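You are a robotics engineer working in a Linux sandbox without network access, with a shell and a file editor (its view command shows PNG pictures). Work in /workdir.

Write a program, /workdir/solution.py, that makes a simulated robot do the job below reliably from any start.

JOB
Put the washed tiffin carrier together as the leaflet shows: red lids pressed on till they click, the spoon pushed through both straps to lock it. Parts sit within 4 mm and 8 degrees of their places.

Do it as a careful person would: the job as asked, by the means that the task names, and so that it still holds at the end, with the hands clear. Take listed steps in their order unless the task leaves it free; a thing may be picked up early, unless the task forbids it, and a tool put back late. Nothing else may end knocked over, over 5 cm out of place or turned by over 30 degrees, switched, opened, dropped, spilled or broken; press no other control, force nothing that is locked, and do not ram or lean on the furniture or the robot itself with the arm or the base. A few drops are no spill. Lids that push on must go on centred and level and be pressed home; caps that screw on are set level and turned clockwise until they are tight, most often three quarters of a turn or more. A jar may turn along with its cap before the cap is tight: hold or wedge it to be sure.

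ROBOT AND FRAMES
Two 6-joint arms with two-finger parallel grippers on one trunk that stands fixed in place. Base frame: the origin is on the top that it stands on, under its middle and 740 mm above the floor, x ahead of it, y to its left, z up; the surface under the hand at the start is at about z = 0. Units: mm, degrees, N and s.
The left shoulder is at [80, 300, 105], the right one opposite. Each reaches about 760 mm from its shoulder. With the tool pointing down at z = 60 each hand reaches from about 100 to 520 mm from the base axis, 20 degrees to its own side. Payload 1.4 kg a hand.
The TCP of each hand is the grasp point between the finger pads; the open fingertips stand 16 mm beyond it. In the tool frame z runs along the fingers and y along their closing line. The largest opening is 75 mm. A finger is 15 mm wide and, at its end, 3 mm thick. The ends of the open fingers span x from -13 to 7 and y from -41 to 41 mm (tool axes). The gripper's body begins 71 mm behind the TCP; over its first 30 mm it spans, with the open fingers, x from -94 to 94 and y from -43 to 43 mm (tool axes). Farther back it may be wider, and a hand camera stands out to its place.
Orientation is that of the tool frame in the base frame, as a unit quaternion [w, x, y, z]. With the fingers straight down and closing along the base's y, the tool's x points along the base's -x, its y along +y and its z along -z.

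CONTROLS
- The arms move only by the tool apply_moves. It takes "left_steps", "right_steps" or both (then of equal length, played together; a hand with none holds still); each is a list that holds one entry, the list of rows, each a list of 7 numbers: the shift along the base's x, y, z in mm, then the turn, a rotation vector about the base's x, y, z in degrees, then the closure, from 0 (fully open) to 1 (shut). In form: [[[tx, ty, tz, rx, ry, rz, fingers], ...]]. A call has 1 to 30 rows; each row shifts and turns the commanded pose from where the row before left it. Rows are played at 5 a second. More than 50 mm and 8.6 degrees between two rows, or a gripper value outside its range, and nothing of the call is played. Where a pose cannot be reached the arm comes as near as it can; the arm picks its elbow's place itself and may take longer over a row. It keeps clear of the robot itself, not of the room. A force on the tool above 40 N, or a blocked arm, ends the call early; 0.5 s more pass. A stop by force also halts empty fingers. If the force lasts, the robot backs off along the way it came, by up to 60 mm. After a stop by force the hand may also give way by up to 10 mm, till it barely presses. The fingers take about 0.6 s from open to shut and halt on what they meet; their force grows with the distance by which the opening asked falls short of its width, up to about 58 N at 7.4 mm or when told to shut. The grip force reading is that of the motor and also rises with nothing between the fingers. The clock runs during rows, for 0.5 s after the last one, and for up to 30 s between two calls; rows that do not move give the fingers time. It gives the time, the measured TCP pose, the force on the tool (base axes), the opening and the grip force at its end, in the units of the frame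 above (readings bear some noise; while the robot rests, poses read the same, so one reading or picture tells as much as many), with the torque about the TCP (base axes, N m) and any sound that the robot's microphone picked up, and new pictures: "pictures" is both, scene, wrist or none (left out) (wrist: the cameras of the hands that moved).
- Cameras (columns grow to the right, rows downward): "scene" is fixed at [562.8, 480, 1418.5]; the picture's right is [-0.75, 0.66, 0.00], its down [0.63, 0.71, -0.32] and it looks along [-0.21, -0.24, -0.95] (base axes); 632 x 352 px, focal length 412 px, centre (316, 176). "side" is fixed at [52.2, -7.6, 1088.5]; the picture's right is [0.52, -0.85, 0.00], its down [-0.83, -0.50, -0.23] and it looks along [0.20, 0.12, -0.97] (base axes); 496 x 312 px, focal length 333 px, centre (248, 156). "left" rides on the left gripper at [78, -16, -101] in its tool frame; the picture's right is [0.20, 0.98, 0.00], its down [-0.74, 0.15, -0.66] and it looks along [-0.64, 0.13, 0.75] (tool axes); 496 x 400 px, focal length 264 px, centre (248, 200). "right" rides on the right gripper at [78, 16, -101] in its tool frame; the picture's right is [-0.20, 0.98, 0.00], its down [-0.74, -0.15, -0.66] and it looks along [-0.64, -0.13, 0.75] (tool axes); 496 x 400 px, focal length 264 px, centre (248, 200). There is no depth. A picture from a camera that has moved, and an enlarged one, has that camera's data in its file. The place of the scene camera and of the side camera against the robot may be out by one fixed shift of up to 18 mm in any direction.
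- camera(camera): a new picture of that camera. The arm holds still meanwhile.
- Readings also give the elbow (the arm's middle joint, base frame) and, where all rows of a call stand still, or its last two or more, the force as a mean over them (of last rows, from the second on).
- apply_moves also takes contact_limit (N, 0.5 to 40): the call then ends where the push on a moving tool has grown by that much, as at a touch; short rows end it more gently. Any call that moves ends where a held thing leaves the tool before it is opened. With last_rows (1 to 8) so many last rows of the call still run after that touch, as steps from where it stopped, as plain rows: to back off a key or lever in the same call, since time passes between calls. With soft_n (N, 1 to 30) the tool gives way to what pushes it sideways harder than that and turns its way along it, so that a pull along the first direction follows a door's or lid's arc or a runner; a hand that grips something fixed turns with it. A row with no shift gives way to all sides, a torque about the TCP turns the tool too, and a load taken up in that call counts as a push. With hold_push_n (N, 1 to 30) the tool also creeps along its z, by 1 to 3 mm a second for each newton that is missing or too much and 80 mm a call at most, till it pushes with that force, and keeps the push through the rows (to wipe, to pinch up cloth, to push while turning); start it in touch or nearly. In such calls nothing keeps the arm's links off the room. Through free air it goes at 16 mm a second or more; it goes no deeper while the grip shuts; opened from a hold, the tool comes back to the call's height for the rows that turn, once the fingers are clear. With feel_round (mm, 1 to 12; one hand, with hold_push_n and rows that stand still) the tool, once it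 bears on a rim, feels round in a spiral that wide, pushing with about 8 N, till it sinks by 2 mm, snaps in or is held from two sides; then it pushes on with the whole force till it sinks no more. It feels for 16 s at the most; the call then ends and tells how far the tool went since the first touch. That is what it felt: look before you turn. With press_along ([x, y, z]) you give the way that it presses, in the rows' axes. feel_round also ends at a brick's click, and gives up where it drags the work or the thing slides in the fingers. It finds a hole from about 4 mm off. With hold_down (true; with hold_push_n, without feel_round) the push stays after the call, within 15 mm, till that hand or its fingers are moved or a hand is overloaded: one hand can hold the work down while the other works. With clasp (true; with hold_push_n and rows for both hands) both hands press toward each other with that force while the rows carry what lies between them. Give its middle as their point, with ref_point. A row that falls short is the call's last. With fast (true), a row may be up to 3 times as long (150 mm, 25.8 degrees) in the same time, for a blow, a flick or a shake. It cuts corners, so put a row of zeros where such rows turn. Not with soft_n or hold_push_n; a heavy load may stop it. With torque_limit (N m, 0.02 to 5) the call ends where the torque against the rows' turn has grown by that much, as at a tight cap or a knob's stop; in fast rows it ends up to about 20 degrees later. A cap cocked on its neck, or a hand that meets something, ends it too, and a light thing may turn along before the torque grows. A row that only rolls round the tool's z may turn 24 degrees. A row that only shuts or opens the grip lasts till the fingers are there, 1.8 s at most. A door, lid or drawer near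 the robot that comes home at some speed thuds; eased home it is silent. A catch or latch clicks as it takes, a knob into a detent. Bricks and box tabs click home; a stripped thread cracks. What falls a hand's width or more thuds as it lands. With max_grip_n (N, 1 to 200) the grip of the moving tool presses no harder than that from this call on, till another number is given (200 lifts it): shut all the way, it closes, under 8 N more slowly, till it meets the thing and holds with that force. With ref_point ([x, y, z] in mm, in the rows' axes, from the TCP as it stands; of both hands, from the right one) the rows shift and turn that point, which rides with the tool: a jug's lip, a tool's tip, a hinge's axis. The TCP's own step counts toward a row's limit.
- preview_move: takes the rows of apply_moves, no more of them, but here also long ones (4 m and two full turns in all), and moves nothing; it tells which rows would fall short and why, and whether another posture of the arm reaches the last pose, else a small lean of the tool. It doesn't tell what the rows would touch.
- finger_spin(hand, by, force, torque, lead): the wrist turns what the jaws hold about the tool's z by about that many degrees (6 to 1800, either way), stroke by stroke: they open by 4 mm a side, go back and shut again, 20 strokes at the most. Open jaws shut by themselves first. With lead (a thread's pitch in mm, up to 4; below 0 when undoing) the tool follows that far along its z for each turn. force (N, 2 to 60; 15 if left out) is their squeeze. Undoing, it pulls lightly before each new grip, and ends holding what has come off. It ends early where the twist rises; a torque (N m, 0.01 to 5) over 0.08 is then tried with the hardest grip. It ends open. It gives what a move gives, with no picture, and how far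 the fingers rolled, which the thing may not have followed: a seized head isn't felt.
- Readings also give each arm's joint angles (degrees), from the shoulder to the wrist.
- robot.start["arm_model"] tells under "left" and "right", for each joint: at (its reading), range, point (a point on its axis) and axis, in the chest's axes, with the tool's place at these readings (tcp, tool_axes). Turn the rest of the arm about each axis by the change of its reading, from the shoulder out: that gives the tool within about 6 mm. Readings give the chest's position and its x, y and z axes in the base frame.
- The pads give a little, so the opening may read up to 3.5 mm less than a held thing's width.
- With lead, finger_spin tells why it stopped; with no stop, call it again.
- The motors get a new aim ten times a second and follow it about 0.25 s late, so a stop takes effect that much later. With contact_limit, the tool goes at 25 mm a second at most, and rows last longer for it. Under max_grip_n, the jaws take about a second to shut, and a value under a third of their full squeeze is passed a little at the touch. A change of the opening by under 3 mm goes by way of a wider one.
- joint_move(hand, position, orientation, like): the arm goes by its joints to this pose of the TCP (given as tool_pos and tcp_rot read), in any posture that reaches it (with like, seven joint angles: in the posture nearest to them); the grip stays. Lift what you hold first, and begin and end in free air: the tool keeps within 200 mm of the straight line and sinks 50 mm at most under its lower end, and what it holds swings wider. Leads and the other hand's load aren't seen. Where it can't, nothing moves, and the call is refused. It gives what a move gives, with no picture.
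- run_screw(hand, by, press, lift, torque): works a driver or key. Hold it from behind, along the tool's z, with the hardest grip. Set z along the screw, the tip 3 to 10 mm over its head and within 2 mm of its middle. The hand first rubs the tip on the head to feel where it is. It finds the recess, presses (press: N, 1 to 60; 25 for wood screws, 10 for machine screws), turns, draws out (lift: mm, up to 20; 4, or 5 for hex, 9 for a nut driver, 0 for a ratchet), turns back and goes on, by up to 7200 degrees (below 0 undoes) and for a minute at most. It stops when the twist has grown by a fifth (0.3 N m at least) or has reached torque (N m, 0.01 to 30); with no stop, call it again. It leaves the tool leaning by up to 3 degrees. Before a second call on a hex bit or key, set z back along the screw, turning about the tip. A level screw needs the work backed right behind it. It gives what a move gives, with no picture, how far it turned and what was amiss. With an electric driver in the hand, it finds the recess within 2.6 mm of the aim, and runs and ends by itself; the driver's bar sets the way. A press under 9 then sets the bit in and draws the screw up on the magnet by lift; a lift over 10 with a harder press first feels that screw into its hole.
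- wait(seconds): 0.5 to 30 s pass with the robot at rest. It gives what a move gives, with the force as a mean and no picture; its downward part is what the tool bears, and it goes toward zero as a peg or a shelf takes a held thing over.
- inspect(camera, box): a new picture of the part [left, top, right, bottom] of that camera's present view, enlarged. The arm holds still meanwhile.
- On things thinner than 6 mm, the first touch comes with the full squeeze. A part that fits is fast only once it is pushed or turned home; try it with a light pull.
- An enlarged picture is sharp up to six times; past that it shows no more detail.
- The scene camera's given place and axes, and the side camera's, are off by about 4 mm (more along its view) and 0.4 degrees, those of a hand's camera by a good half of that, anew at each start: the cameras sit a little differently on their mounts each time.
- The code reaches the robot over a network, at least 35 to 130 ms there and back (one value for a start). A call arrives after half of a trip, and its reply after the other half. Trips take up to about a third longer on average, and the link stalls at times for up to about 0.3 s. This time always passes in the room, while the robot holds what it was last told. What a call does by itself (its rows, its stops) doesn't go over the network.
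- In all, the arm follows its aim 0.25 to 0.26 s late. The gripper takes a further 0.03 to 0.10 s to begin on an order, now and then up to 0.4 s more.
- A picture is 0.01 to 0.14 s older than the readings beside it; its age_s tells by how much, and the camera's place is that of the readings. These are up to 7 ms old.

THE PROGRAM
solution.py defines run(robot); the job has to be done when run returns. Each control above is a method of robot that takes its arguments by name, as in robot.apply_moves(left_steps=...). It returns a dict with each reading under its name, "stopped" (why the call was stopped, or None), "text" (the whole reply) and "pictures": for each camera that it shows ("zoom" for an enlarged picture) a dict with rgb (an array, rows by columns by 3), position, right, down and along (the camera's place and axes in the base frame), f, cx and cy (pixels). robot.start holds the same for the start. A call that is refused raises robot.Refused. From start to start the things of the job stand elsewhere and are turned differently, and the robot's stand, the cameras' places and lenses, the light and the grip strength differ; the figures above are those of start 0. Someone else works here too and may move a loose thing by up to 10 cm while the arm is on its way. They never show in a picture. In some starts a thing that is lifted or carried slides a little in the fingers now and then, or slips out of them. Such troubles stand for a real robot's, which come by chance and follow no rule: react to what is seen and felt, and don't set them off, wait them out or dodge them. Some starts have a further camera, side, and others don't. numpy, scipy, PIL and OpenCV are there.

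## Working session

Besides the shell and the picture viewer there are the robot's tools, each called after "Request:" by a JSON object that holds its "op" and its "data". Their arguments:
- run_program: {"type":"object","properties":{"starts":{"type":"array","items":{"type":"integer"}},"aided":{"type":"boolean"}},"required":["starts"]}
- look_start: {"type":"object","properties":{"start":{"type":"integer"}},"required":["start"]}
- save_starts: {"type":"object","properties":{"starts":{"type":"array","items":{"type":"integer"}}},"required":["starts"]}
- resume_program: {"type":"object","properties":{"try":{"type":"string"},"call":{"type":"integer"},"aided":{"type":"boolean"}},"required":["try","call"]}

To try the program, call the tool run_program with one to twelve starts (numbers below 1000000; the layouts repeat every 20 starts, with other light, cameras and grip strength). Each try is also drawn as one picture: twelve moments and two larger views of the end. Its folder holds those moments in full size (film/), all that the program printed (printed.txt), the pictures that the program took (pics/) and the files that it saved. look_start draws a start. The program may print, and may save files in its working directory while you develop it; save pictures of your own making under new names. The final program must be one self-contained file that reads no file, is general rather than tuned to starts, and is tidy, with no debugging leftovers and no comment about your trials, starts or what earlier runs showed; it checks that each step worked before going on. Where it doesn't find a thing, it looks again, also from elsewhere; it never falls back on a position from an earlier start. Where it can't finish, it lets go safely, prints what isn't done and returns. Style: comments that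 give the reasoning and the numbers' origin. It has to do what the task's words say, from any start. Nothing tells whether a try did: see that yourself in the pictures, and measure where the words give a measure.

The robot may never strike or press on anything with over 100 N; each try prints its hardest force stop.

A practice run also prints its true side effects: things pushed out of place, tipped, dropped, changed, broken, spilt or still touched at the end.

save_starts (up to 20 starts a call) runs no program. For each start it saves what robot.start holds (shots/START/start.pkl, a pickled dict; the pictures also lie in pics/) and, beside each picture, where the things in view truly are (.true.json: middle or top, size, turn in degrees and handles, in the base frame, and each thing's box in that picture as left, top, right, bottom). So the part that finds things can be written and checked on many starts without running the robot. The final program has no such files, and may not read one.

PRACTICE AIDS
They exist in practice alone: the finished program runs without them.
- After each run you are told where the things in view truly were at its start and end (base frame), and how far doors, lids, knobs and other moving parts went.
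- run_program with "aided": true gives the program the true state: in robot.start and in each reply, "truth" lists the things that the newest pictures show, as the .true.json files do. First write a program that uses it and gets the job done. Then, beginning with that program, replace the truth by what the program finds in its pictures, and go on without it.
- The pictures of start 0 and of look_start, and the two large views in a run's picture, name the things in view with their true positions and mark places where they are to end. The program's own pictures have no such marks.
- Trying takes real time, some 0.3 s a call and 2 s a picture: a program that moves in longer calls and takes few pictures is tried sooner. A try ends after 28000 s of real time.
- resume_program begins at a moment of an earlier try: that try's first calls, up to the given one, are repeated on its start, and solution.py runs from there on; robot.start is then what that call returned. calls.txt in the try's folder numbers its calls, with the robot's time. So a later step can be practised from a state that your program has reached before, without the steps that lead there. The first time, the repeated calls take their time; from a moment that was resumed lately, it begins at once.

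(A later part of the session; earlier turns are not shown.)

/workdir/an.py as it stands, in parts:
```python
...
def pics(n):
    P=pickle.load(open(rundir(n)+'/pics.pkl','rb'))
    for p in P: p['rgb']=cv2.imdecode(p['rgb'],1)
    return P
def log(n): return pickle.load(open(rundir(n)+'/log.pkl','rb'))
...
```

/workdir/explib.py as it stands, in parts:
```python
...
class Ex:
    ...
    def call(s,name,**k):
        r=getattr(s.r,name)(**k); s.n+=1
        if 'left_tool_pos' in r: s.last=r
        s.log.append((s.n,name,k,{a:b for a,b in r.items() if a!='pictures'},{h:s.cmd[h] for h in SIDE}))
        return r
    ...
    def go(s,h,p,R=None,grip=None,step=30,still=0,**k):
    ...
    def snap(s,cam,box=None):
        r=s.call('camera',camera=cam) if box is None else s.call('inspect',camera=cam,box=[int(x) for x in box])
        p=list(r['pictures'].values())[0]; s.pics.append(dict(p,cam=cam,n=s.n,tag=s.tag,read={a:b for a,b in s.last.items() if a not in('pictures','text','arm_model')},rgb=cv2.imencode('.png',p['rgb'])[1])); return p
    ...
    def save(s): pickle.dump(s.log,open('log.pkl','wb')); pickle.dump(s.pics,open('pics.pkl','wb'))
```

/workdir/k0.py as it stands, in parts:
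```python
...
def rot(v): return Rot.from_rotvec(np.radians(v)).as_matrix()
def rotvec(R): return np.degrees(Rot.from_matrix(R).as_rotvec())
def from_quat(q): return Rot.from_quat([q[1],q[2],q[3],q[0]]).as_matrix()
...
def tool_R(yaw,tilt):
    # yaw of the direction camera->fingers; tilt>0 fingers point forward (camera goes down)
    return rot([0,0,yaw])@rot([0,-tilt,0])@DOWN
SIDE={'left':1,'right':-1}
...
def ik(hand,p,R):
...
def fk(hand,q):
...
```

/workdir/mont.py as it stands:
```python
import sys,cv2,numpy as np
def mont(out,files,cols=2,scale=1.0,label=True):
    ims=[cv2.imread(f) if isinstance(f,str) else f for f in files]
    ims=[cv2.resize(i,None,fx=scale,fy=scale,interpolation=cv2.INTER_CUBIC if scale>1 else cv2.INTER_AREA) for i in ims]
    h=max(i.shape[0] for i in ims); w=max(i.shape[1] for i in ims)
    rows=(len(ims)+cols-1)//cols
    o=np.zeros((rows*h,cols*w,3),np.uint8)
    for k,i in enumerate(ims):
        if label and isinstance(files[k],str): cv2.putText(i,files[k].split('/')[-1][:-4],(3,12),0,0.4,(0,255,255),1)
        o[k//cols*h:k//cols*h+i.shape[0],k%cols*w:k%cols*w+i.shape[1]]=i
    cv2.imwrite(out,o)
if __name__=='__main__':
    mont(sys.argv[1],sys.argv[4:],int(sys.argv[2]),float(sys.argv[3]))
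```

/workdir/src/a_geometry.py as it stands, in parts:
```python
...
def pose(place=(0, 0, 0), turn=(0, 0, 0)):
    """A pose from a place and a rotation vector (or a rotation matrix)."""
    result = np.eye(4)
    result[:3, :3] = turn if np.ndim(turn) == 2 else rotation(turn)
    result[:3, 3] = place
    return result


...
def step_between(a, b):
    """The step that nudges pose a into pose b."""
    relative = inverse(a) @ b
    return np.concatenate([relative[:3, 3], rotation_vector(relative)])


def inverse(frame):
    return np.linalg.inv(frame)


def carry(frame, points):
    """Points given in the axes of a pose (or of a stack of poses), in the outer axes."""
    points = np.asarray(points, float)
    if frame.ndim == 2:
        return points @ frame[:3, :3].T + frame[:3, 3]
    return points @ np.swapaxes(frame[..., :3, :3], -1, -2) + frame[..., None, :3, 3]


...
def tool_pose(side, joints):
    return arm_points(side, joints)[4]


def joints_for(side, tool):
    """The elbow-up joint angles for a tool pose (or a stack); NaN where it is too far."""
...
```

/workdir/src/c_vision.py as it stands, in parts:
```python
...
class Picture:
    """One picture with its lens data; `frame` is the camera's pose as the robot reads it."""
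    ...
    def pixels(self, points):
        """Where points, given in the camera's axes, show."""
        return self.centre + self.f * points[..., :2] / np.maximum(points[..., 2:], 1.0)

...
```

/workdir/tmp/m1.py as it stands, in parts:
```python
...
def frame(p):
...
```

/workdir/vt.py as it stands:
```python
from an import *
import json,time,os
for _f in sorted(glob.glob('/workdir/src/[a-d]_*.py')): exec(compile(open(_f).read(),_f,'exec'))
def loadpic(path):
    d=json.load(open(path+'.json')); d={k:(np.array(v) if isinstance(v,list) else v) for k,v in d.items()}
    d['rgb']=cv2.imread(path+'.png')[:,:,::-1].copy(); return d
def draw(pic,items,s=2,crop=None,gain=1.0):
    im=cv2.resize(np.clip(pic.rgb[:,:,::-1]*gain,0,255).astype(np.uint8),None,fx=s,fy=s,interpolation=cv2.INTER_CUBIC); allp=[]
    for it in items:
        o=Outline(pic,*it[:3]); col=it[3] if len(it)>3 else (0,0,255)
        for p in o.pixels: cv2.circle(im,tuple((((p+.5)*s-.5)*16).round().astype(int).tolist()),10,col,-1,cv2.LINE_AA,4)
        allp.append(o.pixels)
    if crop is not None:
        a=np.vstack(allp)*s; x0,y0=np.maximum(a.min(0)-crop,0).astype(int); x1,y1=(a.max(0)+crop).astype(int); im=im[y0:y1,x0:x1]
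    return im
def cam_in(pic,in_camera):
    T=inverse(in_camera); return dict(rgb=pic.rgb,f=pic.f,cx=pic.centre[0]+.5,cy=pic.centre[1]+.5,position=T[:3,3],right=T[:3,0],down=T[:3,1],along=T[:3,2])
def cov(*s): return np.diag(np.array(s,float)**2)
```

View /workdir/tmp/a.png

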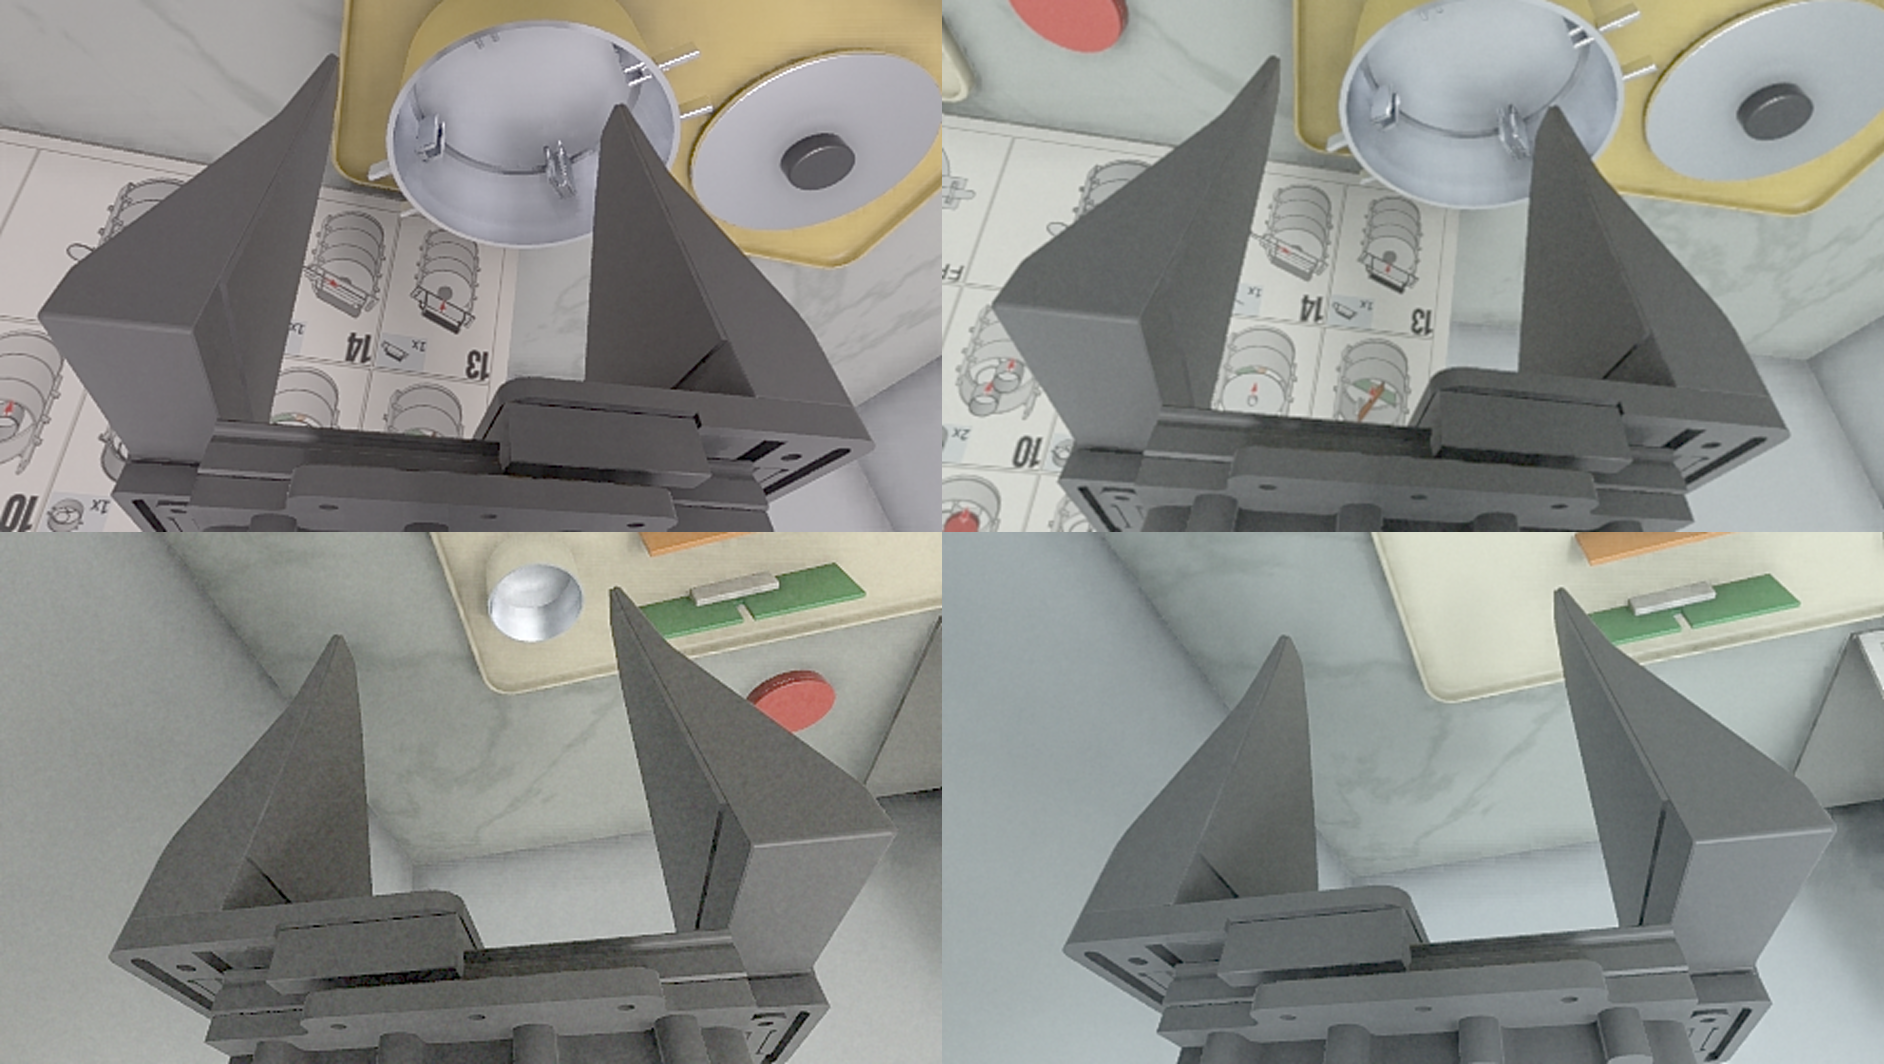

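```bash
cd /workdir && cat > tmp/f2.py <<'EOF'
import sys; sys.path.insert(0,'/workdir')
from meas import *
def tool_of(r,h): return pose(r[h+'_tool_pos'],from_quat(r[h+'_tcp_rot']))
for h in ('left',):
    for st in range(0,20,2):
        S=pickle.load(open(f'shots/{st}/start.pkl','rb')); p=Picture(S['pictures'][h]); q=np.array(S[h+'_joint angles'])[[0,1,3,4,5,6]]
        print(st,(inverse(tool_of(S,h))@p.frame)[:3,3],(inverse(tool_pose(SIDE[h],q))@p.frame)[:3,3],S[h+'_tool_pos'],q)
print(S['pictures']['left']['position'],S['pictures']['left']['right'],S['pictures']['left'].keys())
for p in pics(6):
    if p['f']<270:
        h=p['cam']; r=p['read'];q=np.array(r[h+'_joint angles'])[[0,1,3,4,5,6]]; F=Picture(p).frame
        print(h,(inverse(tool_of(r,h))@F)[:3,3],(inverse(tool_pose(SIDE[h],q))@F)[:3,3],step_between(tool_of(r,h),tool_pose(SIDE[h],q)))
L=log(4)
for n,name,k,r,cmd in L[1:34]:
    T=tool_of(r,'right'); qc=joints_for(-1,pose(*cmd['right'])); print(cmd['right'][0][0],T[:3,3],np.array(r['right_joint angles'])[[0,1,3,4,5,6]]-qc, r['right_contact_force'])
EOF
python3 tmp/f2.py
```

```text
0 [  77.24  -17.29 -100.45] [  77.12  -17.1  -100.32] [397.0, 296.7, 131.2] [ 0.3 24.9 72.7 82.6 89.6  0.7]
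2 [  76.77  -16.63 -100.42] [  76.8   -17.14 -100.5 ] [399.4, 296.6, 118.1] [ 0.2 24.6 76.1 78.9 89.6  0.8]
4 [  78.11  -14.57 -100.41] [  77.98  -14.54 -100.28] [399.3, 297.0, 125.1] [ 0.2 24.6 74.4 80.5 89.6  0.7]
6 [  79.29  -15.22 -100.39] [  79.01  -15.37 -100.79] [399.8, 296.0, 130.1] [ 0.3 24.8 73.1 81.6 89.4  0.6]
8 [  77.04  -17.58 -100.18] [  76.95  -17.94 -100.57] [399.4, 296.5, 130.3] [ 0.2 24.8 73.1 81.7 89.5  0.7]
10 [  76.9   -17.04 -100.68] [  76.68  -17.45 -100.14] [399.5, 296.5, 120.1] [ 0.2 24.6 75.5 79.5 89.5  0.6]
12 [  76.94  -17.58 -100.14] [ 76.63 -17.26 -99.97] [399.9, 296.4, 118.5] [ 0.3 24.6 75.9 79.  89.4  0.7]
14 [  77.65  -14.82 -100.61] [  77.52  -14.57 -100.43] [399.2, 296.5, 135.2] [ 0.3 24.9 71.7 83.  89.6  0.9]
16 [  77.87  -17.02 -100.38] [  77.89  -17.43 -100.53] [399.6, 296.7, 133.3] [ 0.2 24.8 72.3 82.3 89.6  0.8]
18 [  79.69  -15.62 -100.19] [  79.67  -15.76 -100.16] [399.2, 296.0, 124.8] [ 0.3 24.6 74.5 80.4 89.4  0.6]
[318.8 280.9 224.5] [-0.21  0.98 -0.01] dict_keys(['position', 'right', 'down', 'along', 'f', 'cx', 'cy', 'age_s', 'rgb'])
right [  76.93   15.66 -101.18] [  76.9    15.62 -100.92] [ 0.11 -0.08 -0.22  0.08  0.04 -0.01]
right [  76.89   16.18 -100.79] [  76.79   15.93 -100.89] [ 0.05  0.3   0.07 -0.03 -0.03  0.  ]
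right [  76.92   15.82 -101.59] [  76.97   15.96 -101.45] [-0.2  -0.26 -0.28  0.01 -0.1   0.06]
right [  77.28   16.31 -101.65] [  77.64   16.42 -101.72] [-0.29 -0.13  0.13  0.05  0.05 -0.06]
right [  77.06   16.66 -101.28] [  76.93   16.88 -101.19] [ 0.19 -0.18 -0.03 -0.    0.04 -0.03]
right [  77.71   16.9  -101.53] [  77.66   16.89 -101.8 ] [-0.01 -0.07  0.21  0.02 -0.04  0.03]
right [  78.8    16.87 -101.72] [  78.79   16.52 -101.94] [-0.04  0.35  0.18 -0.07 -0.04  0.08]
right [  77.02   16.61 -100.93] [  76.71   16.58 -100.91] [ 0.45  0.12  0.1  -0.05  0.08  0.  ]
right [  77.41   16.82 -101.9 ] [  77.34   16.53 -101.75] [ 0.11  0.28 -0.12  0.05  0.03 -0.05]
right [  76.64   16.35 -101.29] [  77.05   16.44 -101.3 ] [-0.55 -0.08 -0.09 -0.05 -0.09  0.06]
right [  76.83   16.51 -101.44] [  76.74   16.56 -101.09] [ 0.04 -0.01 -0.39 -0.01 -0.03 -0.02]
left [  77.77  -17.66 -100.09] [ 77.92 -17.54 -99.91] [-0.01 -0.18 -0.07  0.07  0.07 -0.05]
left [ 77.48 -17.51 -99.56] [ 77.48 -17.52 -99.57] [-0.05  0.04 -0.04 -0.03 -0.02  0.01]
left [  78.01  -17.7  -100.1 ] [  77.79  -17.67 -100.14] [ 0.26 -0.03  0.07  0.04  0.01 -0.05]
left [  76.72  -17.29 -100.09] [  76.87  -17.6  -100.3 ] [-0.15  0.43  0.18 -0.05 -0.01 -0.03]
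left [  77.92  -17.59 -100.51] [  77.98  -17.89 -100.3 ] [-0.08  0.23 -0.21  0.1  -0.03 -0.07]
351.5 [ 348.8 -250.6  129.3] [-0.08 -0.2   0.33  0.24 -0.3  -0.74] [-2.9, -0.3, -1.8]
353.0 [ 351.2 -250.2  130.3] [-0.03 -0.22  0.19  0.21 -0.3  -0.7 ] [-4.5, -0.8, -1.5]
354.5 [ 352.8 -249.8  130.4] [ 0.01 -0.25  0.25  0.18 -0.29 -0.65] [-5.3, -1.1, -2.8]
356.0 [ 354.7 -249.7  130.8] [ 0.05 -0.27  0.11  0.14 -0.28 -0.51] [-4.7, -1.4, -1.5]
357.5 [ 356.5 -249.5  130.4] [-0.   -0.2   0.17  0.1  -0.27 -0.57] [-5.4, -0.2, -2.4]
359.0 [ 357.6 -249.5  130.1] [ 0.04 -0.22  0.34  0.06 -0.27 -0.52] [-5.4, -0.9, -2.7]
360.5 [ 359.1 -249.2  129.9] [ 0.08 -0.25  0.3   0.02 -0.26 -0.48] [-5.3, -0.3, -2.4]
362.0 [ 360.8 -249.1  129.9] [ 0.12 -0.27  0.37 -0.12 -0.25 -0.44] [-4.8, -1.9, -2.5]
360.5 [ 360.8 -249.3  130. ] [ 0.08 -0.05  0.   -0.08 -0.26 -0.48] [-0.6, -0.9, -0.3]
359.0 [ 358.1 -249.   128.4] [ 0.14  0.18  0.14  0.06 -0.27 -0.42] [5.2, 0.6, 1.5]
357.5 [ 356.7 -249.2  128.9] [ 0.1   0.2   0.07  0.1  -0.27 -0.47] [4.8, -0.2, 1.3]
356.0 [ 355.5 -249.9  129.2] [-0.05  0.23  0.01  0.14 -0.28 -0.51] [4.8, 1.4, 1.7]
354.5 [ 354.4 -249.6  129.8] [ 0.01  0.25 -0.15  0.18 -0.29 -0.55] [5.0, 0.4, 0.9]
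353.0 [ 353.6 -249.9  130. ] [-0.03  0.28 -0.31  0.21 -0.3  -0.6 ] [5.0, 1.1, 2.5]
351.5 [ 351.1 -249.6  129.8] [ 0.02  0.2  -0.17  0.24 -0.3  -0.54] [5.0, -0.3, 1.3]
350.0 [ 349.9 -249.4  130.2] [-0.02  0.22 -0.32  0.27 -0.31 -0.58] [4.8, -0.3, 1.3]
348.5 [ 348.9 -248.9  130. ] [ 0.03  0.44 -0.38  0.3  -0.32 -0.43] [4.9, -0.8, 1.7]
347.0 [ 347.2 -249.7  130.1] [-0.01  0.37 -0.33  0.43 -0.33 -0.47] [5.4, 0.4, 1.5]
345.5 [ 344.7 -249.6  129.8] [ 0.04  0.29 -0.18  0.45 -0.34 -0.52] [3.7, 0.3, 2.9]
344.0 [ 343.7 -249.3  130.3] [-0.01  0.31 -0.32  0.47 -0.34 -0.47] [5.2, -1.1, 1.6]
342.5 [ 341.3 -249.6  129.6] [ 0.05  0.23 -0.06  0.4  -0.35 -0.51] [4.0, 0.4, 1.8]
341.0 [ 340.5 -249.8  130.1] [-0.    0.26 -0.31  0.41 -0.36 -0.56] [5.1, 1.1, 1.9]
339.5 [ 338.6 -249.6  129.6] [ 0.05  0.28 -0.15  0.43 -0.27 -0.51] [5.8, 0.1, 1.4]
338.0 [ 336.9 -249.5  129.9] [ 0.1   0.2  -0.18  0.45 -0.28 -0.45] [5.9, 0.6, 1.7]
339.5 [ 337.  -249.7  129.6] [ 0.05 -0.12  0.15  0.33 -0.27 -0.41] [-0.3, -1.0, -1.1]
341.0 [ 338.7 -250.3  129.6] [-0.1  -0.14  0.19  0.31 -0.26 -0.36] [-4.5, -1.6, -2.6]
342.5 [ 339.4 -250.   129.5] [ 0.05 -0.37  0.44  0.3  -0.25 -0.31] [-3.7, -1.8, -2.4]
344.0 [ 342.3 -249.4  130.6] [ 0.09 -0.19  0.08  0.27 -0.24 -0.27] [-4.8, -1.0, -2.4]
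345.5 [ 343.8 -249.1  130.5] [ 0.14 -0.21  0.12  0.25 -0.24 -0.22] [-3.6, -1.1, -2.7]
347.0 [ 345.  -249.   130.3] [ 0.19 -0.33  0.27  0.13 -0.23 -0.17] [-4.3, -0.4, -2.7]
348.5 [ 347.5 -249.4  130.6] [ 0.03 -0.26  0.12  0.1  -0.22 -0.13] [-4.1, 0.1, -2.7]
350.0 [ 348.7 -249.1  130.6] [ 0.08 -0.28  0.18  0.07 -0.21 -0.08] [-5.1, -0.5, -2.4]
350.0 [ 348.4 -247.6  130.8] [ 0.1  -0.33  0.14  0.06 -0.26 -0.35] [-4.7, -1.0, -3.5]
```

```bash
cd /workdir && cat > e5.py <<'EOF'
BAND=np.array([.15,.25,.25,.45,.27,.55])
def run(robot):
    e=Ex(robot); np.set_printoptions(suppress=True,linewidth=200,precision=2)
    import os; print(os.cpu_count(),os.uname()); t=time.time(); a=np.random.rand(600,600); [a@a for _ in range(10)]; print('mm',time.time()-t)
    try:
        e.tag='fingers'
        for h,s in (('right',-1),('left',1)):
            e.go(h,[380,300*s,200],tool_R(0,25)); e.go(h,[370,330*s,220],tool_R(35*s,50),still=2)
            for g in (0,.3,.6,.85,1):
                r=e.go(h,e.cmd[h][0],grip=g,still=3,pictures='wrist'); p=r['pictures'][h]
                e.pics.append(dict(p,cam=h,n=e.n,tag=e.tag,read={a:b for a,b in r.items() if a not in('pictures','text')},rgb=cv2.imencode('.png',p['rgb'])[1]))
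                a,A=e.pose(h); print(h,g,r[h+'_grip_width'],r[h+'_gripper_force'],a,(p['position']-a)@A,r['time_s'])
        h='left'; rng=np.random.default_rng(1)
        e.go(h,[300,480,180],tool_R(40,20))
        for k in range(4):
            p=np.array([300,480,160])+rng.uniform(-30,30,3); e.go(h,p,tool_R(rng.uniform(0,60),rng.uniform(15,35)))
            out=[e.pose(h)[0]]
            for w in (.5,2):
                e.call('wait',seconds=w); out.append(e.pose(h)[0])
            a,A=e.pose(h); print('creep',*out,(e.snap(h)['position']-a)@A)
        def comp(qs,state):
            # state: the slack (command - actual); each joint's command leads by the band in its direction of travel
            rows=[]; prev=e.cmd[h]
            for qa,qb in zip(qs,qs[1:]):
                d=qb-qa; state=np.clip(state+d*8,-BAND,BAND)
                P=fk(h,qb+state); rows.append([*(P[0]-prev[0]).tolist(),*rotvec(P[1]@prev[1].T).tolist(),1]); prev=P
            e.cmd[h]=prev; e.call('apply_moves',left_steps=[rows])
        for k in range(8):
            p=np.array([300,480,150])+rng.uniform(-30,30,3); R=tool_R(rng.uniform(0,90),rng.uniform(15,35)); e.go(h,p,R); out=[]
            for it,target in enumerate([p,p,p,p-[0,0,10],p-[0,0,20],p-[0,0,30]]):
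                a,A=e.pose(h); q0=ik(h,a,A); slack=ik(h,*e.cmd[h])-q0
                if it==0: out.append(f'{a-p} {rotvec(A@R.T)}')
                comp([q0]+[ik(h,a+(target-a)*u,rot(rotvec(R@A.T)*u)@A) for u in ((1,) if it<3 else (.33,.67,1))],slack)
                a,A=e.pose(h); out.append(f'{a-target}'+(f' {rotvec(A@R.T)}' if it in (0,2,5) else ''))
            print('comp',*out)
        e.go(h,[150,560,120],tool_R(70,15)); e.go(h,[150,560,35])
        for z in list(np.arange(30,2,-2.))+list(np.arange(4,26,4.)):
            r=e.go(h,[150,560,z]); print('push',z,e.pose(h)[0],r['left_contact_force'],r['stopped'])
            if r['stopped']: break
        e.go(h,[150,560,100])
    finally: e.save()
EOF
cat k0.py explib.py e5.py > solution.py
```

```text
(no output)
```

Request:
{"op": "run_program", "data": {"starts": [13,6]}}

```text
start 13: the program ran to its end; ended at 128 s after 104 calls; force stops 1, the hardest at 42 N; side effects: none; picture: runs/007_start13/film.png
truly, at the start (base frame, mm): tiffin frame middle [350.0, 150.0, 92.0], turned -90.0 degrees; two-well tin middle [290.0, 330.0, 28.0], turned -50.0 degrees; pickle pot middle [318.0, -228.0, 19.0], turned 66.0 degrees; pickle pot middle [456.0, -279.0, 19.0], turned -14.0 degrees; two-well tin middle [290.0, 490.0, 28.0], turned -50.0 degrees; pickle pot middle [102.0, -139.0, 15.0], turned -89.0 degrees; pickle pot middle [294.0, -368.0, 15.0], turned -177.0 degrees; deep grooved tin middle [450.0, 330.0, 33.0], turned -50.0 degrees; long divider middle [495.0, -180.0, 18.0], turned -90.0 degrees; short divider middle [445.0, -180.0, 18.0], turned -90.0 degrees; flat inner lid middle [468.0, -25.0, 11.0], turned -90.0 degrees; black-knobbed lid middle [450.0, 490.0,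 15.0], turned -90.0 degrees; carrying handle middle [340.0, -287.0, 32.0], turned 0.0 degrees; locking spoon middle [235.0, -90.0, 14.0], turned -90.0 degrees; pickle pot lid middle [337.0, -80.0, 9.0], turned 46.0 degrees; pickle pot lid middle [599.0, -136.0, 5.0], turned 174.0 degrees
truly, at the end (base frame, mm): tiffin frame middle [350.0, 150.0, 92.0], turned -90.0 degrees; two-well tin middle [290.0, 330.0, 28.0], turned -50.0 degrees; pickle pot middle [318.0, -228.0, 19.0], turned 66.0 degrees; pickle pot middle [456.0, -279.0, 19.0], turned -14.0 degrees; two-well tin middle [290.0, 490.0, 28.0], turned -50.0 degrees; pickle pot middle [102.0, -139.0, 15.0], turned -89.0 degrees; pickle pot middle [294.0, -368.0, 15.0], turned -177.0 degrees; deep grooved tin middle [450.0, 330.0, 33.0], turned -50.0 degrees; long divider middle [495.0, -180.0, 18.0], turned -90.0 degrees; short divider middle [445.0, -180.0, 18.0], turned -90.0 degrees; flat inner lid middle [468.0, -25.0, 11.0], turned -90.0 degrees; black-knobbed lid middle [450.0, 490.0, 15.0], turned -90.0 degrees; carrying handle middle [340.0, -287.0, 32.0], turned 0.0 degrees; locking spoon middle [235.0, -90.0, 14.0], turned -90.0 degrees; pickle pot lid middle [337.0, -80.0, 9.0], turned 46.0 degrees; pickle pot lid middle [599.0, -136.0, 5.0], turned 174.0 degrees
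13 -0.7  -2.05] [ 0.84 -1.35 -0.51] [-0.05 -0.24 -0.32] [ 0.64 -0.05 -0.31] [-0.96  0.05  0.59] [-0.06 -0.17  0.12] [-0.66 -1.45 -1.21] [-1.66  0.05  0.39] [-1.26 -1.05 -1.11] [-0.3   0.23  0.02]
comp [2.76 2.32 1.48] [ 1.15 -0.98  1.54] [0.56 1.02 1.48] [ 0.36 -0.34  0.23] [-0.74 -1.08 -1.02] [-1.64  0.72 -0.92] [-0.06  0.49  0.11] [-0.34 -0.68  0.68] [-1.84 -0.68  1.08] [-1.94 -0.18 -0.42] [0.01 0.27 0.2 ]
comp [-4.08 -1.16 -1.08] [-0.2   1.09  1.83] [-0.68  1.14  1.02] [0.15 0.29 0.29] [-0.78 -0.26  0.32] [-1.58  0.14 -0.88] [-0.03  0.25  0.12] [-0.78 -1.86 -0.48] [-1.58 -0.16 -0.98] [-0.08 -0.76 -1.48] [-0.22  0.36 -0.17]
comp [4.63 5.35 0.32] [ 0.83 -0.7   1.46] [0.43 0.95 1.72] [0.55 0.03 0.44] [-1.17  0.45 -1.18] [-0.57  1.25 -0.08] [ 0.23 -0.01 -0.12] [-1.07 -1.45 -0.48] [-2.07 -0.65 -0.78] [-0.67 -1.55 -0.08] [-0.14  0.31 -0.22]
comp [3.8  1.07 1.1 ] [ 0.23 -0.73 -1.97] [ 0.6  -0.43  0.1 ] [-0.18  0.19 -0.08] [ 0.1  -0.93  0.  ] [-0.1  -0.03  0.1 ] [ 0.19 -0.1  -0.2 ] [0.4  0.87 0.2 ] [ 0.2  -0.93  1.  ] [-1.   -0.03  0.8 ] [-0.03  0.14  0.08]
comp [ 6.21  4.29 -0.68] [ 0.12 -0.75 -0.84] [ 2.31  0.49 -0.78] [-0.19 -0.31 -0.42] [ 1.41  0.29 -0.88] [ 1.41  0.29 -0.88] [-0.27 -0.11 -0.12] [ 0.71 -0.61  0.02] [-0.89 -0.61  0.32] [ 0.71 -0.91  1.82] [-0.22  0.22 -0.14]
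push 30.0 [150.  558.6  31.2] [-0.9, 0.8, 2.2] None
push 28.0 [149.8 559.4  30.3] [-0.4, -1.0, 2.4] None
push 26.0 [149.2 559.5  28.1] [0.7, 0.1, 2.6] None
push 24.0 [149.5 560.   25.7] [0.2, 1.0, 1.3] None
push 22.0 [149.5 559.9  24.4] [-0.2, -0.2, 1.6] None
push 20.0 [148.9 559.8  23. ] [-0.1, -0.8, 5.8] None
push 18.0 [149.7 559.5  22.7] [0.2, 1.1, 11.8] None
push 16.0 [149.1 559.4  22.2] [0.5, -1.2, 19.9] None
push 14.0 [149.  559.2  21.8] [-1.6, -0.7, 24.5] None
push 12.0 [149.  558.1  19.8] [-1.1, -1.7, 26.6] None
push 10.0 [147.6 556.7  17.6] [-0.5, -1.3, 28.4] None
push 8.0 [147.8 556.2  17.1] [-0.5, -1.6, 35.1] None
push 6.0 [147.8 556.3  16.5] [-3.8, -6.2, 38.4] None
103 left cmd [150. 560.   4.] err [-0.8 -0.6 18.1] [ 0.4 -0.   0.1] F [-0.8, -2.7, 19.8] q [-71.0, 0.6, 0.0, 127.4, 36.6, 89.8, -0.9] ik [89.9 -0.8] stopped in row 1 (left hand): the force on the tool passed its limit at 42 N (the readings are from after the stop); the commanded pose is now the measured one []
push 4.0 [149.2 559.4  22.1] [-0.8, -2.7, 19.8] stopped in row 1 (left hand): the force on the tool passed its limit at 42 N (the readings are from after the stop); the commanded pose is now the measured one

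start 6: the program ran to its end; ended at 134 s after 110 calls; force stops 0; side effects: none; picture: runs/007_start6/film.png
truly, at the start (base frame, mm): tiffin frame middle [350.0, 150.0, 92.0], turned -90.0 degrees; two-well tin middle [290.0, 330.0, 28.0], turned -50.0 degrees; pickle pot middle [382.0, -149.0, 19.0], turned 89.0 degrees; pickle pot middle [212.0, 179.0, 15.0], turned 25.0 degrees; two-well tin middle [290.0, 490.0, 28.0], turned -50.0 degrees; pickle pot middle [106.0, 63.0, 15.0], turned 37.0 degrees; pickle pot middle [136.0, -34.0, 15.0], turned -17.0 degrees; deep grooved tin middle [450.0, 330.0, 33.0], turned -50.0 degrees; long divider middle [495.0, -180.0, 18.0], turned -90.0 degrees; short divider middle [445.0, -180.0, 18.0], turned -90.0 degrees; flat inner lid middle [468.0, -25.0, 11.0], turned -90.0 degrees; black-knobbed lid middle [450.0, 490.0, 15.0], turned -90.0 degrees; carrying handle middle [297.0, -384.0, 28.0], turned 20.0 degrees; locking spoon middle [235.0, -90.0, 14.0], turned -90.0 degrees; pickle pot lid middle [368.0, 15.0, 9.0], turned -90.0 degrees; pickle pot lid middle [339.0, -68.0, 9.0], turned 13.0 degrees
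truly, at the end (base frame, mm): tiffin frame middle [350.0, 150.0, 92.0], turned -90.0 degrees; two-well tin middle [290.0, 330.0, 28.0], turned -50.0 degrees; pickle pot middle [382.0, -149.0, 19.0], turned 89.0 degrees; pickle pot middle [212.0, 179.0, 15.0], turned 25.0 degrees; two-well tin middle [290.0, 490.0, 28.0], turned -50.0 degrees; pickle pot middle [106.0, 63.0, 15.0], turned 37.0 degrees; pickle pot middle [136.0, -34.0, 15.0], turned -17.0 degrees; deep grooved tin middle [450.0, 330.0, 33.0], turned -50.0 degrees; long divider middle [495.0, -180.0, 18.0], turned -90.0 degrees; short divider middle [445.0, -180.0, 18.0], turned -90.0 degrees; flat inner lid middle [468.0, -25.0, 11.0], turned -90.0 degrees; black-knobbed lid middle [450.0, 490.0, 15.0], turned -90.0 degrees; carrying handle middle [297.0, -384.0, 28.0], turned 20.0 degrees; locking spoon middle [235.0, -90.0, 14.0], turned -90.0 degrees; pickle pot lid middle [368.0, 15.0, 9.0], turned -90.0 degrees; pickle pot lid middle [339.0, -68.0, 9.0], turned 13.0 degrees
 [0.41 0.63 0.39] [-0.49  1.43  1.09] [ 0.34 -0.16  0.07] [-1.69 -1.67 -1.51] [-2.19 -0.27 -1.11] [-0.39 -1.97 -0.51] [-0.35  0.37  0.12]
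comp [4.24 0.55 0.89] [ 0.31 -1.01 -1.94] [ 1.44 -0.65  0.59] [-0.2  -0.21 -0.33] [0.04 0.25 0.49] [ 0.74 -0.95 -1.31] [-0.21  0.33 -0.11] [-1.56 -0.85  0.49] [-2.26 -0.55  1.19] [-0.66 -1.45 -1.11] [-0.14  0.28 -0.28]
comp [2.56 4.12 1.18] [ 1.05 -1.02  1.52] [0.96 0.82 1.48] [ 0.65  0.04 -0.22] [-0.44  1.32  0.98] [ 0.06 -0.98 -0.12] [ 0.15  0.34 -0.14] [-2.04  0.02  0.58] [-1.54 -0.38  0.48] [-1.64 -0.48  0.88] [0.02 0.27 0.1 ]
comp [-4.08 -0.06 -0.38] [-0.31  1.29  2.06] [-2.48  0.04  0.02] [0.1  0.39 0.4 ] [0.42 1.04 1.32] [-0.68  1.14  0.32] [0.18 0.3  0.18] [-1.98 -1.06  0.22] [-1.28 -0.16 -0.28] [-1.98 -0.16  1.12] [-0.11  0.61  0.12]
comp [ 2.63  4.95 -0.08] [ 1.2  -0.8   1.45] [-0.17  2.25  0.42] [0.65 0.15 0.47] [0.03 2.05 0.12] [-0.57  1.75  0.12] [0.55 0.25 0.34] [-1.97 -0.15  0.42] [-2.77  0.45  0.52] [-0.87 -2.35 -1.28] [-0.43  0.64 -0.17]
comp [3.3  1.67 1.6 ] [ 0.26 -1.03 -1.69] [ 1.7  -0.33  0.7 ] [-0.25 -0.26 -0.31] [0.8  1.27 1.  ] [1.5  0.47 1.1 ] [-0.11 -0.36  0.16] [ 0.1  -2.13  0.1 ] [-1.2  -0.83  0.6 ] [-0.4  -1.33 -0.8 ] [-0.32  0.34  0.1 ]
comp [ 5.41  2.59 -1.98] [ 0.12 -0.75 -0.84] [1.81 0.29 0.12] [ 0.05 -0.29 -0.24] [ 0.01 -0.01 -0.38] [ 2.61  0.19 -0.28] [-0.27 -0.15  0.04] [-1.09  0.09 -0.28] [ 0.21 -1.41  0.62] [-1.69 -0.81  0.42] [-0.22  0.32  0.14]
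push 30.0 [148.5 559.   31.9] [-0.4, -0.4, 2.5] None
push 28.0 [148.3 559.6  29.9] [0.0, -0.1, 2.9] None
push 26.0 [148.7 559.1  27.7] [-0.2, -0.6, 2.3] None
push 24.0 [147.9 558.9  25.7] [0.0, 0.4, 2.6] None
push 22.0 [147.8 559.5  24.6] [1.2, -0.7, 2.4] None
push 20.0 [148.2 559.3  21.6] [0.5, -1.0, 3.9] None
push 18.0 [148.4 560.   20.6] [-0.5, -0.1, 2.1] None
push 16.0 [148.6 558.9  18.5] [-0.8, -0.4, 2.5] None
push 14.0 [148.8 559.2  17.2] [-1.0, -0.5, 8.4] None
push 12.0 [148.4 558.9  16.5] [-0.6, -1.3, 17.2] None
push 10.0 [148.4 558.8  16.3] [-0.6, -1.3, 20.0] None
push 8.0 [148.2 558.6  15.7] [-0.3, -3.4, 24.7] None
push 6.0 [147.9 557.8  13.5] [-0.6, -2.0, 25.9] None
push 4.0 [147.3 556.8  12.5] [-1.4, -4.9, 29.1] None
push 4.0 [147.4 556.7  12.4] [-1.9, -4.0, 29.6] None
push 8.0 [147.8 558.   13.8] [-2.6, -4.9, 22.6] None
push 12.0 [148.6 558.9  16.5] [-1.5, -4.3, 16.4] None
push 16.0 [148.5 559.3  17.3] [-1.1, -4.5, 4.2] None
push 20.0 [149.1 561.5  19.6] [0.0, -0.5, -2.3] None
push 24.0 [149.3 562.2  23.1] [0.1, 0.5, -2.8] None
```

```bash
cd /workdir && head -24 runs/007_start13/printed.txt | cut -c1-250; tail -5 runs/007_start13/calls.txt | cut -c1-300; uname -a; python3 - <<'EOF'
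import sys; sys.path.insert(0,'/workdir')
from an import *
L=log((7,13))
for n,name,k,r,cmd in L[:3]: print(r['text'])
EOF
```

```text
2 posix.uname_result(sysname='Linux', nodename='vm', release='7.3.0-fc-v793', version='#1 SMP PREEMPT_DYNAMIC Tue Jan  1 00:00:00 UTC 1980', machine='x86_64')
mm 0.07164883613586426
right 0 75.0 0.0 [ 367.  -330.4  219.7] [  77.11   16.85 -101.26] 5.4
right 0.3 53.0 0.1 [ 367.6 -329.2  219.9] [  77.15   16.66 -101.39] 7.0
right 0.6 30.0 0.0 [ 367.4 -329.4  219.7] [  77.21   16.38 -101.38] 8.7
right 0.85 11.0 0.0 [ 367.5 -329.6  219.8] [  77.2    16.52 -101.36] 10.3
right 1 0.0 44.8 [ 367.6 -328.9  219.9] [  77.15   16.66 -101.39] 11.9
left 0 75.0 0.1 [368.1 327.9 217.9] [  78.18  -17.87 -100.67] 17.2
left 0.3 53.0 0.1 [368.1 328.3 218. ] [  78.39  -17.88 -100.74] 18.8
left 0.6 30.0 0.0 [368.9 327.8 218.4] [  78.32  -17.52 -100.8 ] 20.4
left 0.85 11.0 0.0 [368.9 327.6 218.8] [  78.17  -17.35 -100.95] 22.3
left 1 0.0 44.4 [368.8 327.4 218.7] [  78.15  -17.55 -100.84] 23.9
creep [299.5 503.5 139.6] [301.5 505.4 139. ] [301.4 505.4 138.9] [  78.84  -17.62 -100.78]
creep [298.3 503.1 154.8] [296.8 501.5 155. ] [296.9 501.6 155.1] [  78.42  -17.53 -100.34]
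creep [314.3 479.6 149.8] [315.  479.9 149.7] [314.9 479.8 149.6] [  78.76  -17.72 -100.55]
creep [298.1 459.5 153.9] [298.2 458.7 153.9] [298.1 458.6 153.9] [  78.04  -17.57 -100.27]
comp [ 3.88 -1.72 -0.91] [-0.68 -0.25 -1.82] [ 1.38 -0.72  0.19] [-0.37 -0.42 -0.18] [ 0.98 -2.02 -1.11] [ 1.08 -0.32  1.29] [-0.01 -0.32  0.02] [-1.02 -1.12 -0.51] [-1.12 -1.32 -0.21] [-1.02 -0.42 -0.61] [-0.26  0.14 -0.09]
comp [-1.19  2.83  1.99] [ 0.43 -0.25  2.16] [-0.39  0.43  0.59] [0.38 0.1  0.21] [-1.29  1.23  0.49] [-0.39 -0.17 -0.11] [0.2  0.07 0.03] [-1.19  1.03 -0.91] [-0.79 -0.97 -0.11] [-2.49 -0.57 -1.11] [-0.38  0.33  0.24]
comp [3.44 0.45 0.09] [ 0.13 -0.7  -2.05] [ 0.84 -1.35 -0.51] [-0.05 -0.24 -0.32] [ 0.64 -0.05 -0.31] [-0.96  0.05  0.59] [-0.06 -0.17  0.12] [-0.66 -1.45 -1.21] [-1.66  0.05  0.39] [-1.26 -1.05 -1.11] [-0.3   0.23  0.02]
comp [2.76 2.32 1.48] [ 1.15 -0.98  1.54] [0.56 1.02 1.48] [ 0.36 -0.34  0.23] [-0.74 -1.08 -1.02] [-1.64  0.72 -0.92] [-0.06  0.49  0.11] [-0.34 -0.68  0.68] [-1.84 -0.68  1.08] [-1.94 -0.18 -0.42] [0.01 0.27 0.2 ]
comp [-4.08 -1.16 -1.08] [-0.2   1.09  1.83] [-0.68  1.14  1.02] [0.15 0.29 0.29] [-0.78 -0.26  0.32] [-1.58  0.14 -0.88] [-0.03  0.25  0.12] [-0.78 -1.86 -0.48] [-1.58 -0.16 -0.98] [-0.08 -0.76 -1.48] [-0.22  0.36 -0.17]
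comp [4.63 5.35 0.32] [ 0.83 -0.7   1.46] [0.43 0.95 1.72] [0.55 0.03 0.44] [-1.17  0.45 -1.18] [-0.57  1.25 -0.08] [ 0.23 -0.01 -0.12] [-1.07 -1.45 -0.48] [-2.07 -0.65 -0.78] [-0.67 -1.55 -0.08] [-0.14  0.31 -0.22]
comp [3.8  1.07 1.1 ] [ 0.23 -0.73 -1.97] [ 0.6  -0.43  0.1 ] [-0.18  0.19 -0.08] [ 0.1  -0.93  0.  ] [-0.1  -0.03  0.1 ] [ 0.19 -0.1  -0.2 ] [0.4  0.87 0.2 ] [ 0.2  -0.93  1.  ] [-1.   -0.03  0.8 ] [-0.03  0.14  0.08]
comp [ 6.21  4.29 -0.68] [ 0.12 -0.75 -0.84] [ 2.31  0.49 -0.78] [-0.19 -0.31 -0.42] [ 1.41  0.29 -0.88] [ 1.41  0.29 -0.88] [-0.27 -0.11 -0.12] [ 0.71 -0.61  0.02] [-0.89 -0.61  0.32] [ 0.71 -0.91  1.82] [-0.22  0.22 -0.14]
100 123.5 s apply_moves
101 124.3 s apply_moves
102 125.1 s apply_moves
103 126.1 s apply_moves
104 127.5 s apply_moves
Linux vm 7.3.0-fc-v793 #1 SMP PREEMPT_DYNAMIC Tue Jan  1 00:00:00 UTC 1980 x86_64 GNU/Linux
time_s: 1.5
left_tool_pos: [399.3, 296.4, 121.6]
left_tcp_rot: [0.003, -0.004, 1.0, -0.004]
left_contact_force: [0.8, -0.5, 0.2]
left_wrist_torque: [0.0, -0.03, 0.05]
left_grip_width: 75.0
left_gripper_force: 0.0
left_joint angles: [0.3, 24.6, 0.0, 75.3, 79.7, 89.5, 0.7]
left_elbow: [189.9, 299.1, 344.9]
right_tool_pos: [374.9, -298.1, 198.1]
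right_tcp_rot: [0.205, -0.005, 0.979, 0.003]
right_contact_force: [3.3, 0.5, 2.7]
right_wrist_torque: [0.03, 0.05, 0.03]
right_grip_width: 75.0
right_gripper_force: 0.1
right_joint angles: [0.2, -1.0, 0.0, 89.4, 67.9, 89.7, -0.2]
right_elbow: [75.0, -300.0, 368.9]
right joints allow a turn about the tool's z of: [120.0, -120.0]
chest position: [0.1, -0.1, 104.9]
chest axes: [[1.0, 0.0, 0.0], [0.0, 1.0, 0.0], [0.0, 0.0, 1.0]]
time_s: 4.0
left_tool_pos: [399.3, 296.4, 121.5]
left_tcp_rot: [0.003, -0.004, 1.0, -0.004]
left_contact_force: [-0.6, 1.0, 0.8]
left_mean force: [0.52, 0.13, 0.08]
left_wrist_torque: [0.01, 0.01, 0.02]
left_grip_width: 75.0
left_gripper_force: 0.0
left_joint angles: [0.3, 24.6, 0.0, 75.3, 79.7, 89.5, 0.7]
left_elbow: [189.9, 299.1, 344.9]
right_tool_pos: [367.0, -329.6, 219.4]
right_tcp_rot: [0.397, 0.267, 0.868, -0.129]
right_contact_force: [3.8, 1.4, 2.4]
right_mean force: [2.47, 0.0, 2.83]
right_wrist_torque: [0.01, 0.09, 0.05]
right_grip_width: 75.0
right_gripper_force: 0.0
right_joint angles: [6.8, -18.5, 0.0, 108.1, 49.4, 120.5, 29.4]
right_elbow: [-3.1, -307.9, 355.0]
right joints allow a turn about the tool's z of: [90.0, -160.0]
chest position: [0.1, -0.1, 104.9]
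chest axes: [[1.0, 0.0, 0.0], [0.0, 1.0, 0.0], [0.0, 0.0, 1.0]]
time_s: 5.4
left_tool_pos: [399.3, 296.5, 121.5]
left_tcp_rot: [0.003, -0.004, 1.0, -0.004]
left_contact_force: [0.1, -0.3, 0.5]
left_mean force: [0.4, 0.04, 0.24]
left_wrist_torque: [-0.01, 0.02, 0.0]
left_grip_width: 75.0
left_gripper_force: 0.0
left_joint angles: [0.3, 24.6, 0.0, 75.3, 79.7, 89.5, 0.7]
left_elbow: [189.9, 299.1, 344.9]
right_tool_pos: [367.0, -330.4, 219.7]
right_tcp_rot: [0.398, 0.269, 0.867, -0.129]
right_contact_force: [2.2, 1.1, 2.2]
right_mean force: [2.77, 0.65, 2.99]
right_wrist_torque: [-0.01, 0.11, 0.02]
right_grip_width: 75.0
right_gripper_force: 0.0
right_joint angles: [6.6, -18.6, 0.0, 108.2, 49.3, 120.5, 29.4]
right_elbow: [-4.0, -306.9, 355.2]
right joints allow a turn about the tool's z of: [90.0, -160.0]
chest position: [0.1, -0.1, 104.9]
chest axes: [[1.0, 0.0, 0.0], [0.0, 1.0, 0.0], [0.0, 0.0, 1.0]]
```

```bash
cd /workdir
cat > tmp/f3.py <<'EOF'
import sys; sys.path.insert(0,'/workdir')
from meas import *
for st in (13,6):
  P=pics((7,st))
  for a in (0,5):
    A=Picture(P[a]); g0=cv2.cvtColor(A.rgb,cv2.COLOR_RGB2GRAY)
    for i in range(a+1,a+5):
        B=Picture(P[i]); g1=cv2.cvtColor(B.rgb,cv2.COLOR_RGB2GRAY)
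        m=np.zeros_like(g0); m[:130]=1
        p0=cv2.goodFeaturesToTrack(cv2.GaussianBlur(g0,(0,0),1),20,.1,8,mask=m); p1,ok,_=cv2.calcOpticalFlowPyrLK(g0,g1,p0,None)
        p0=p0[:,0]; ray=np.c_[(p0-A.centre)/A.f,np.ones(len(p0))]@A.frame[:3,:3].T; X=A.frame[:3,3]+ray*(-A.frame[2,3]/ray[:,2:])
        pred=B.pixels(carry(inverse(B.frame),X))-p0
        print(st,i,'seen',np.median(p1[:,0]-p0,0),'read',np.median(pred,0))
mont('tmp/a.png',[p['rgb'][:,:,::-1] for p in pics((7,13))[:10]],5,.75)
EOF
python3 tmp/f3.py
```

```text
13 1 seen [ 51.49 107.84] read [-1.32  0.07]
13 2 seen [ 65.9  382.61] read [-0.86  0.24]
13 3 seen [ 70.65 308.57] read [-0.74 -0.04]
13 4 seen [30.23 79.6 ] read [-1.72  0.06]
13 6 seen [ 0.4  -1.93] read [-0.2  -2.32]
13 7 seen [ 0.67 -3.02] read [ 0.4  -2.66]
13 8 seen [ 0.74 -3.4 ] read [ 0.79 -3.01]
13 9 seen [ 0.7 -3.4] read [ 0.94 -2.93]
6 1 seen [-0.83 -1.24] read [ 0.6  -2.04]
6 2 seen [-1.46 -0.37] read [ 1.04 -1.52]
6 3 seen [-1.54 -0.9 ] read [-0.01 -1.57]
6 4 seen [-1.4  -1.11] read [ 0.45 -1.82]
6 6 seen [ 0.1  -0.37] read [-0.31 -0.56]
6 7 seen [ 0.25 -1.11] read [-0.33 -1.32]
6 8 seen [ 0.16 -1.19] read [ 0.41 -1.23]
6 9 seen [ 0.34 -1.99] read [ 0.14 -2.32]
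```

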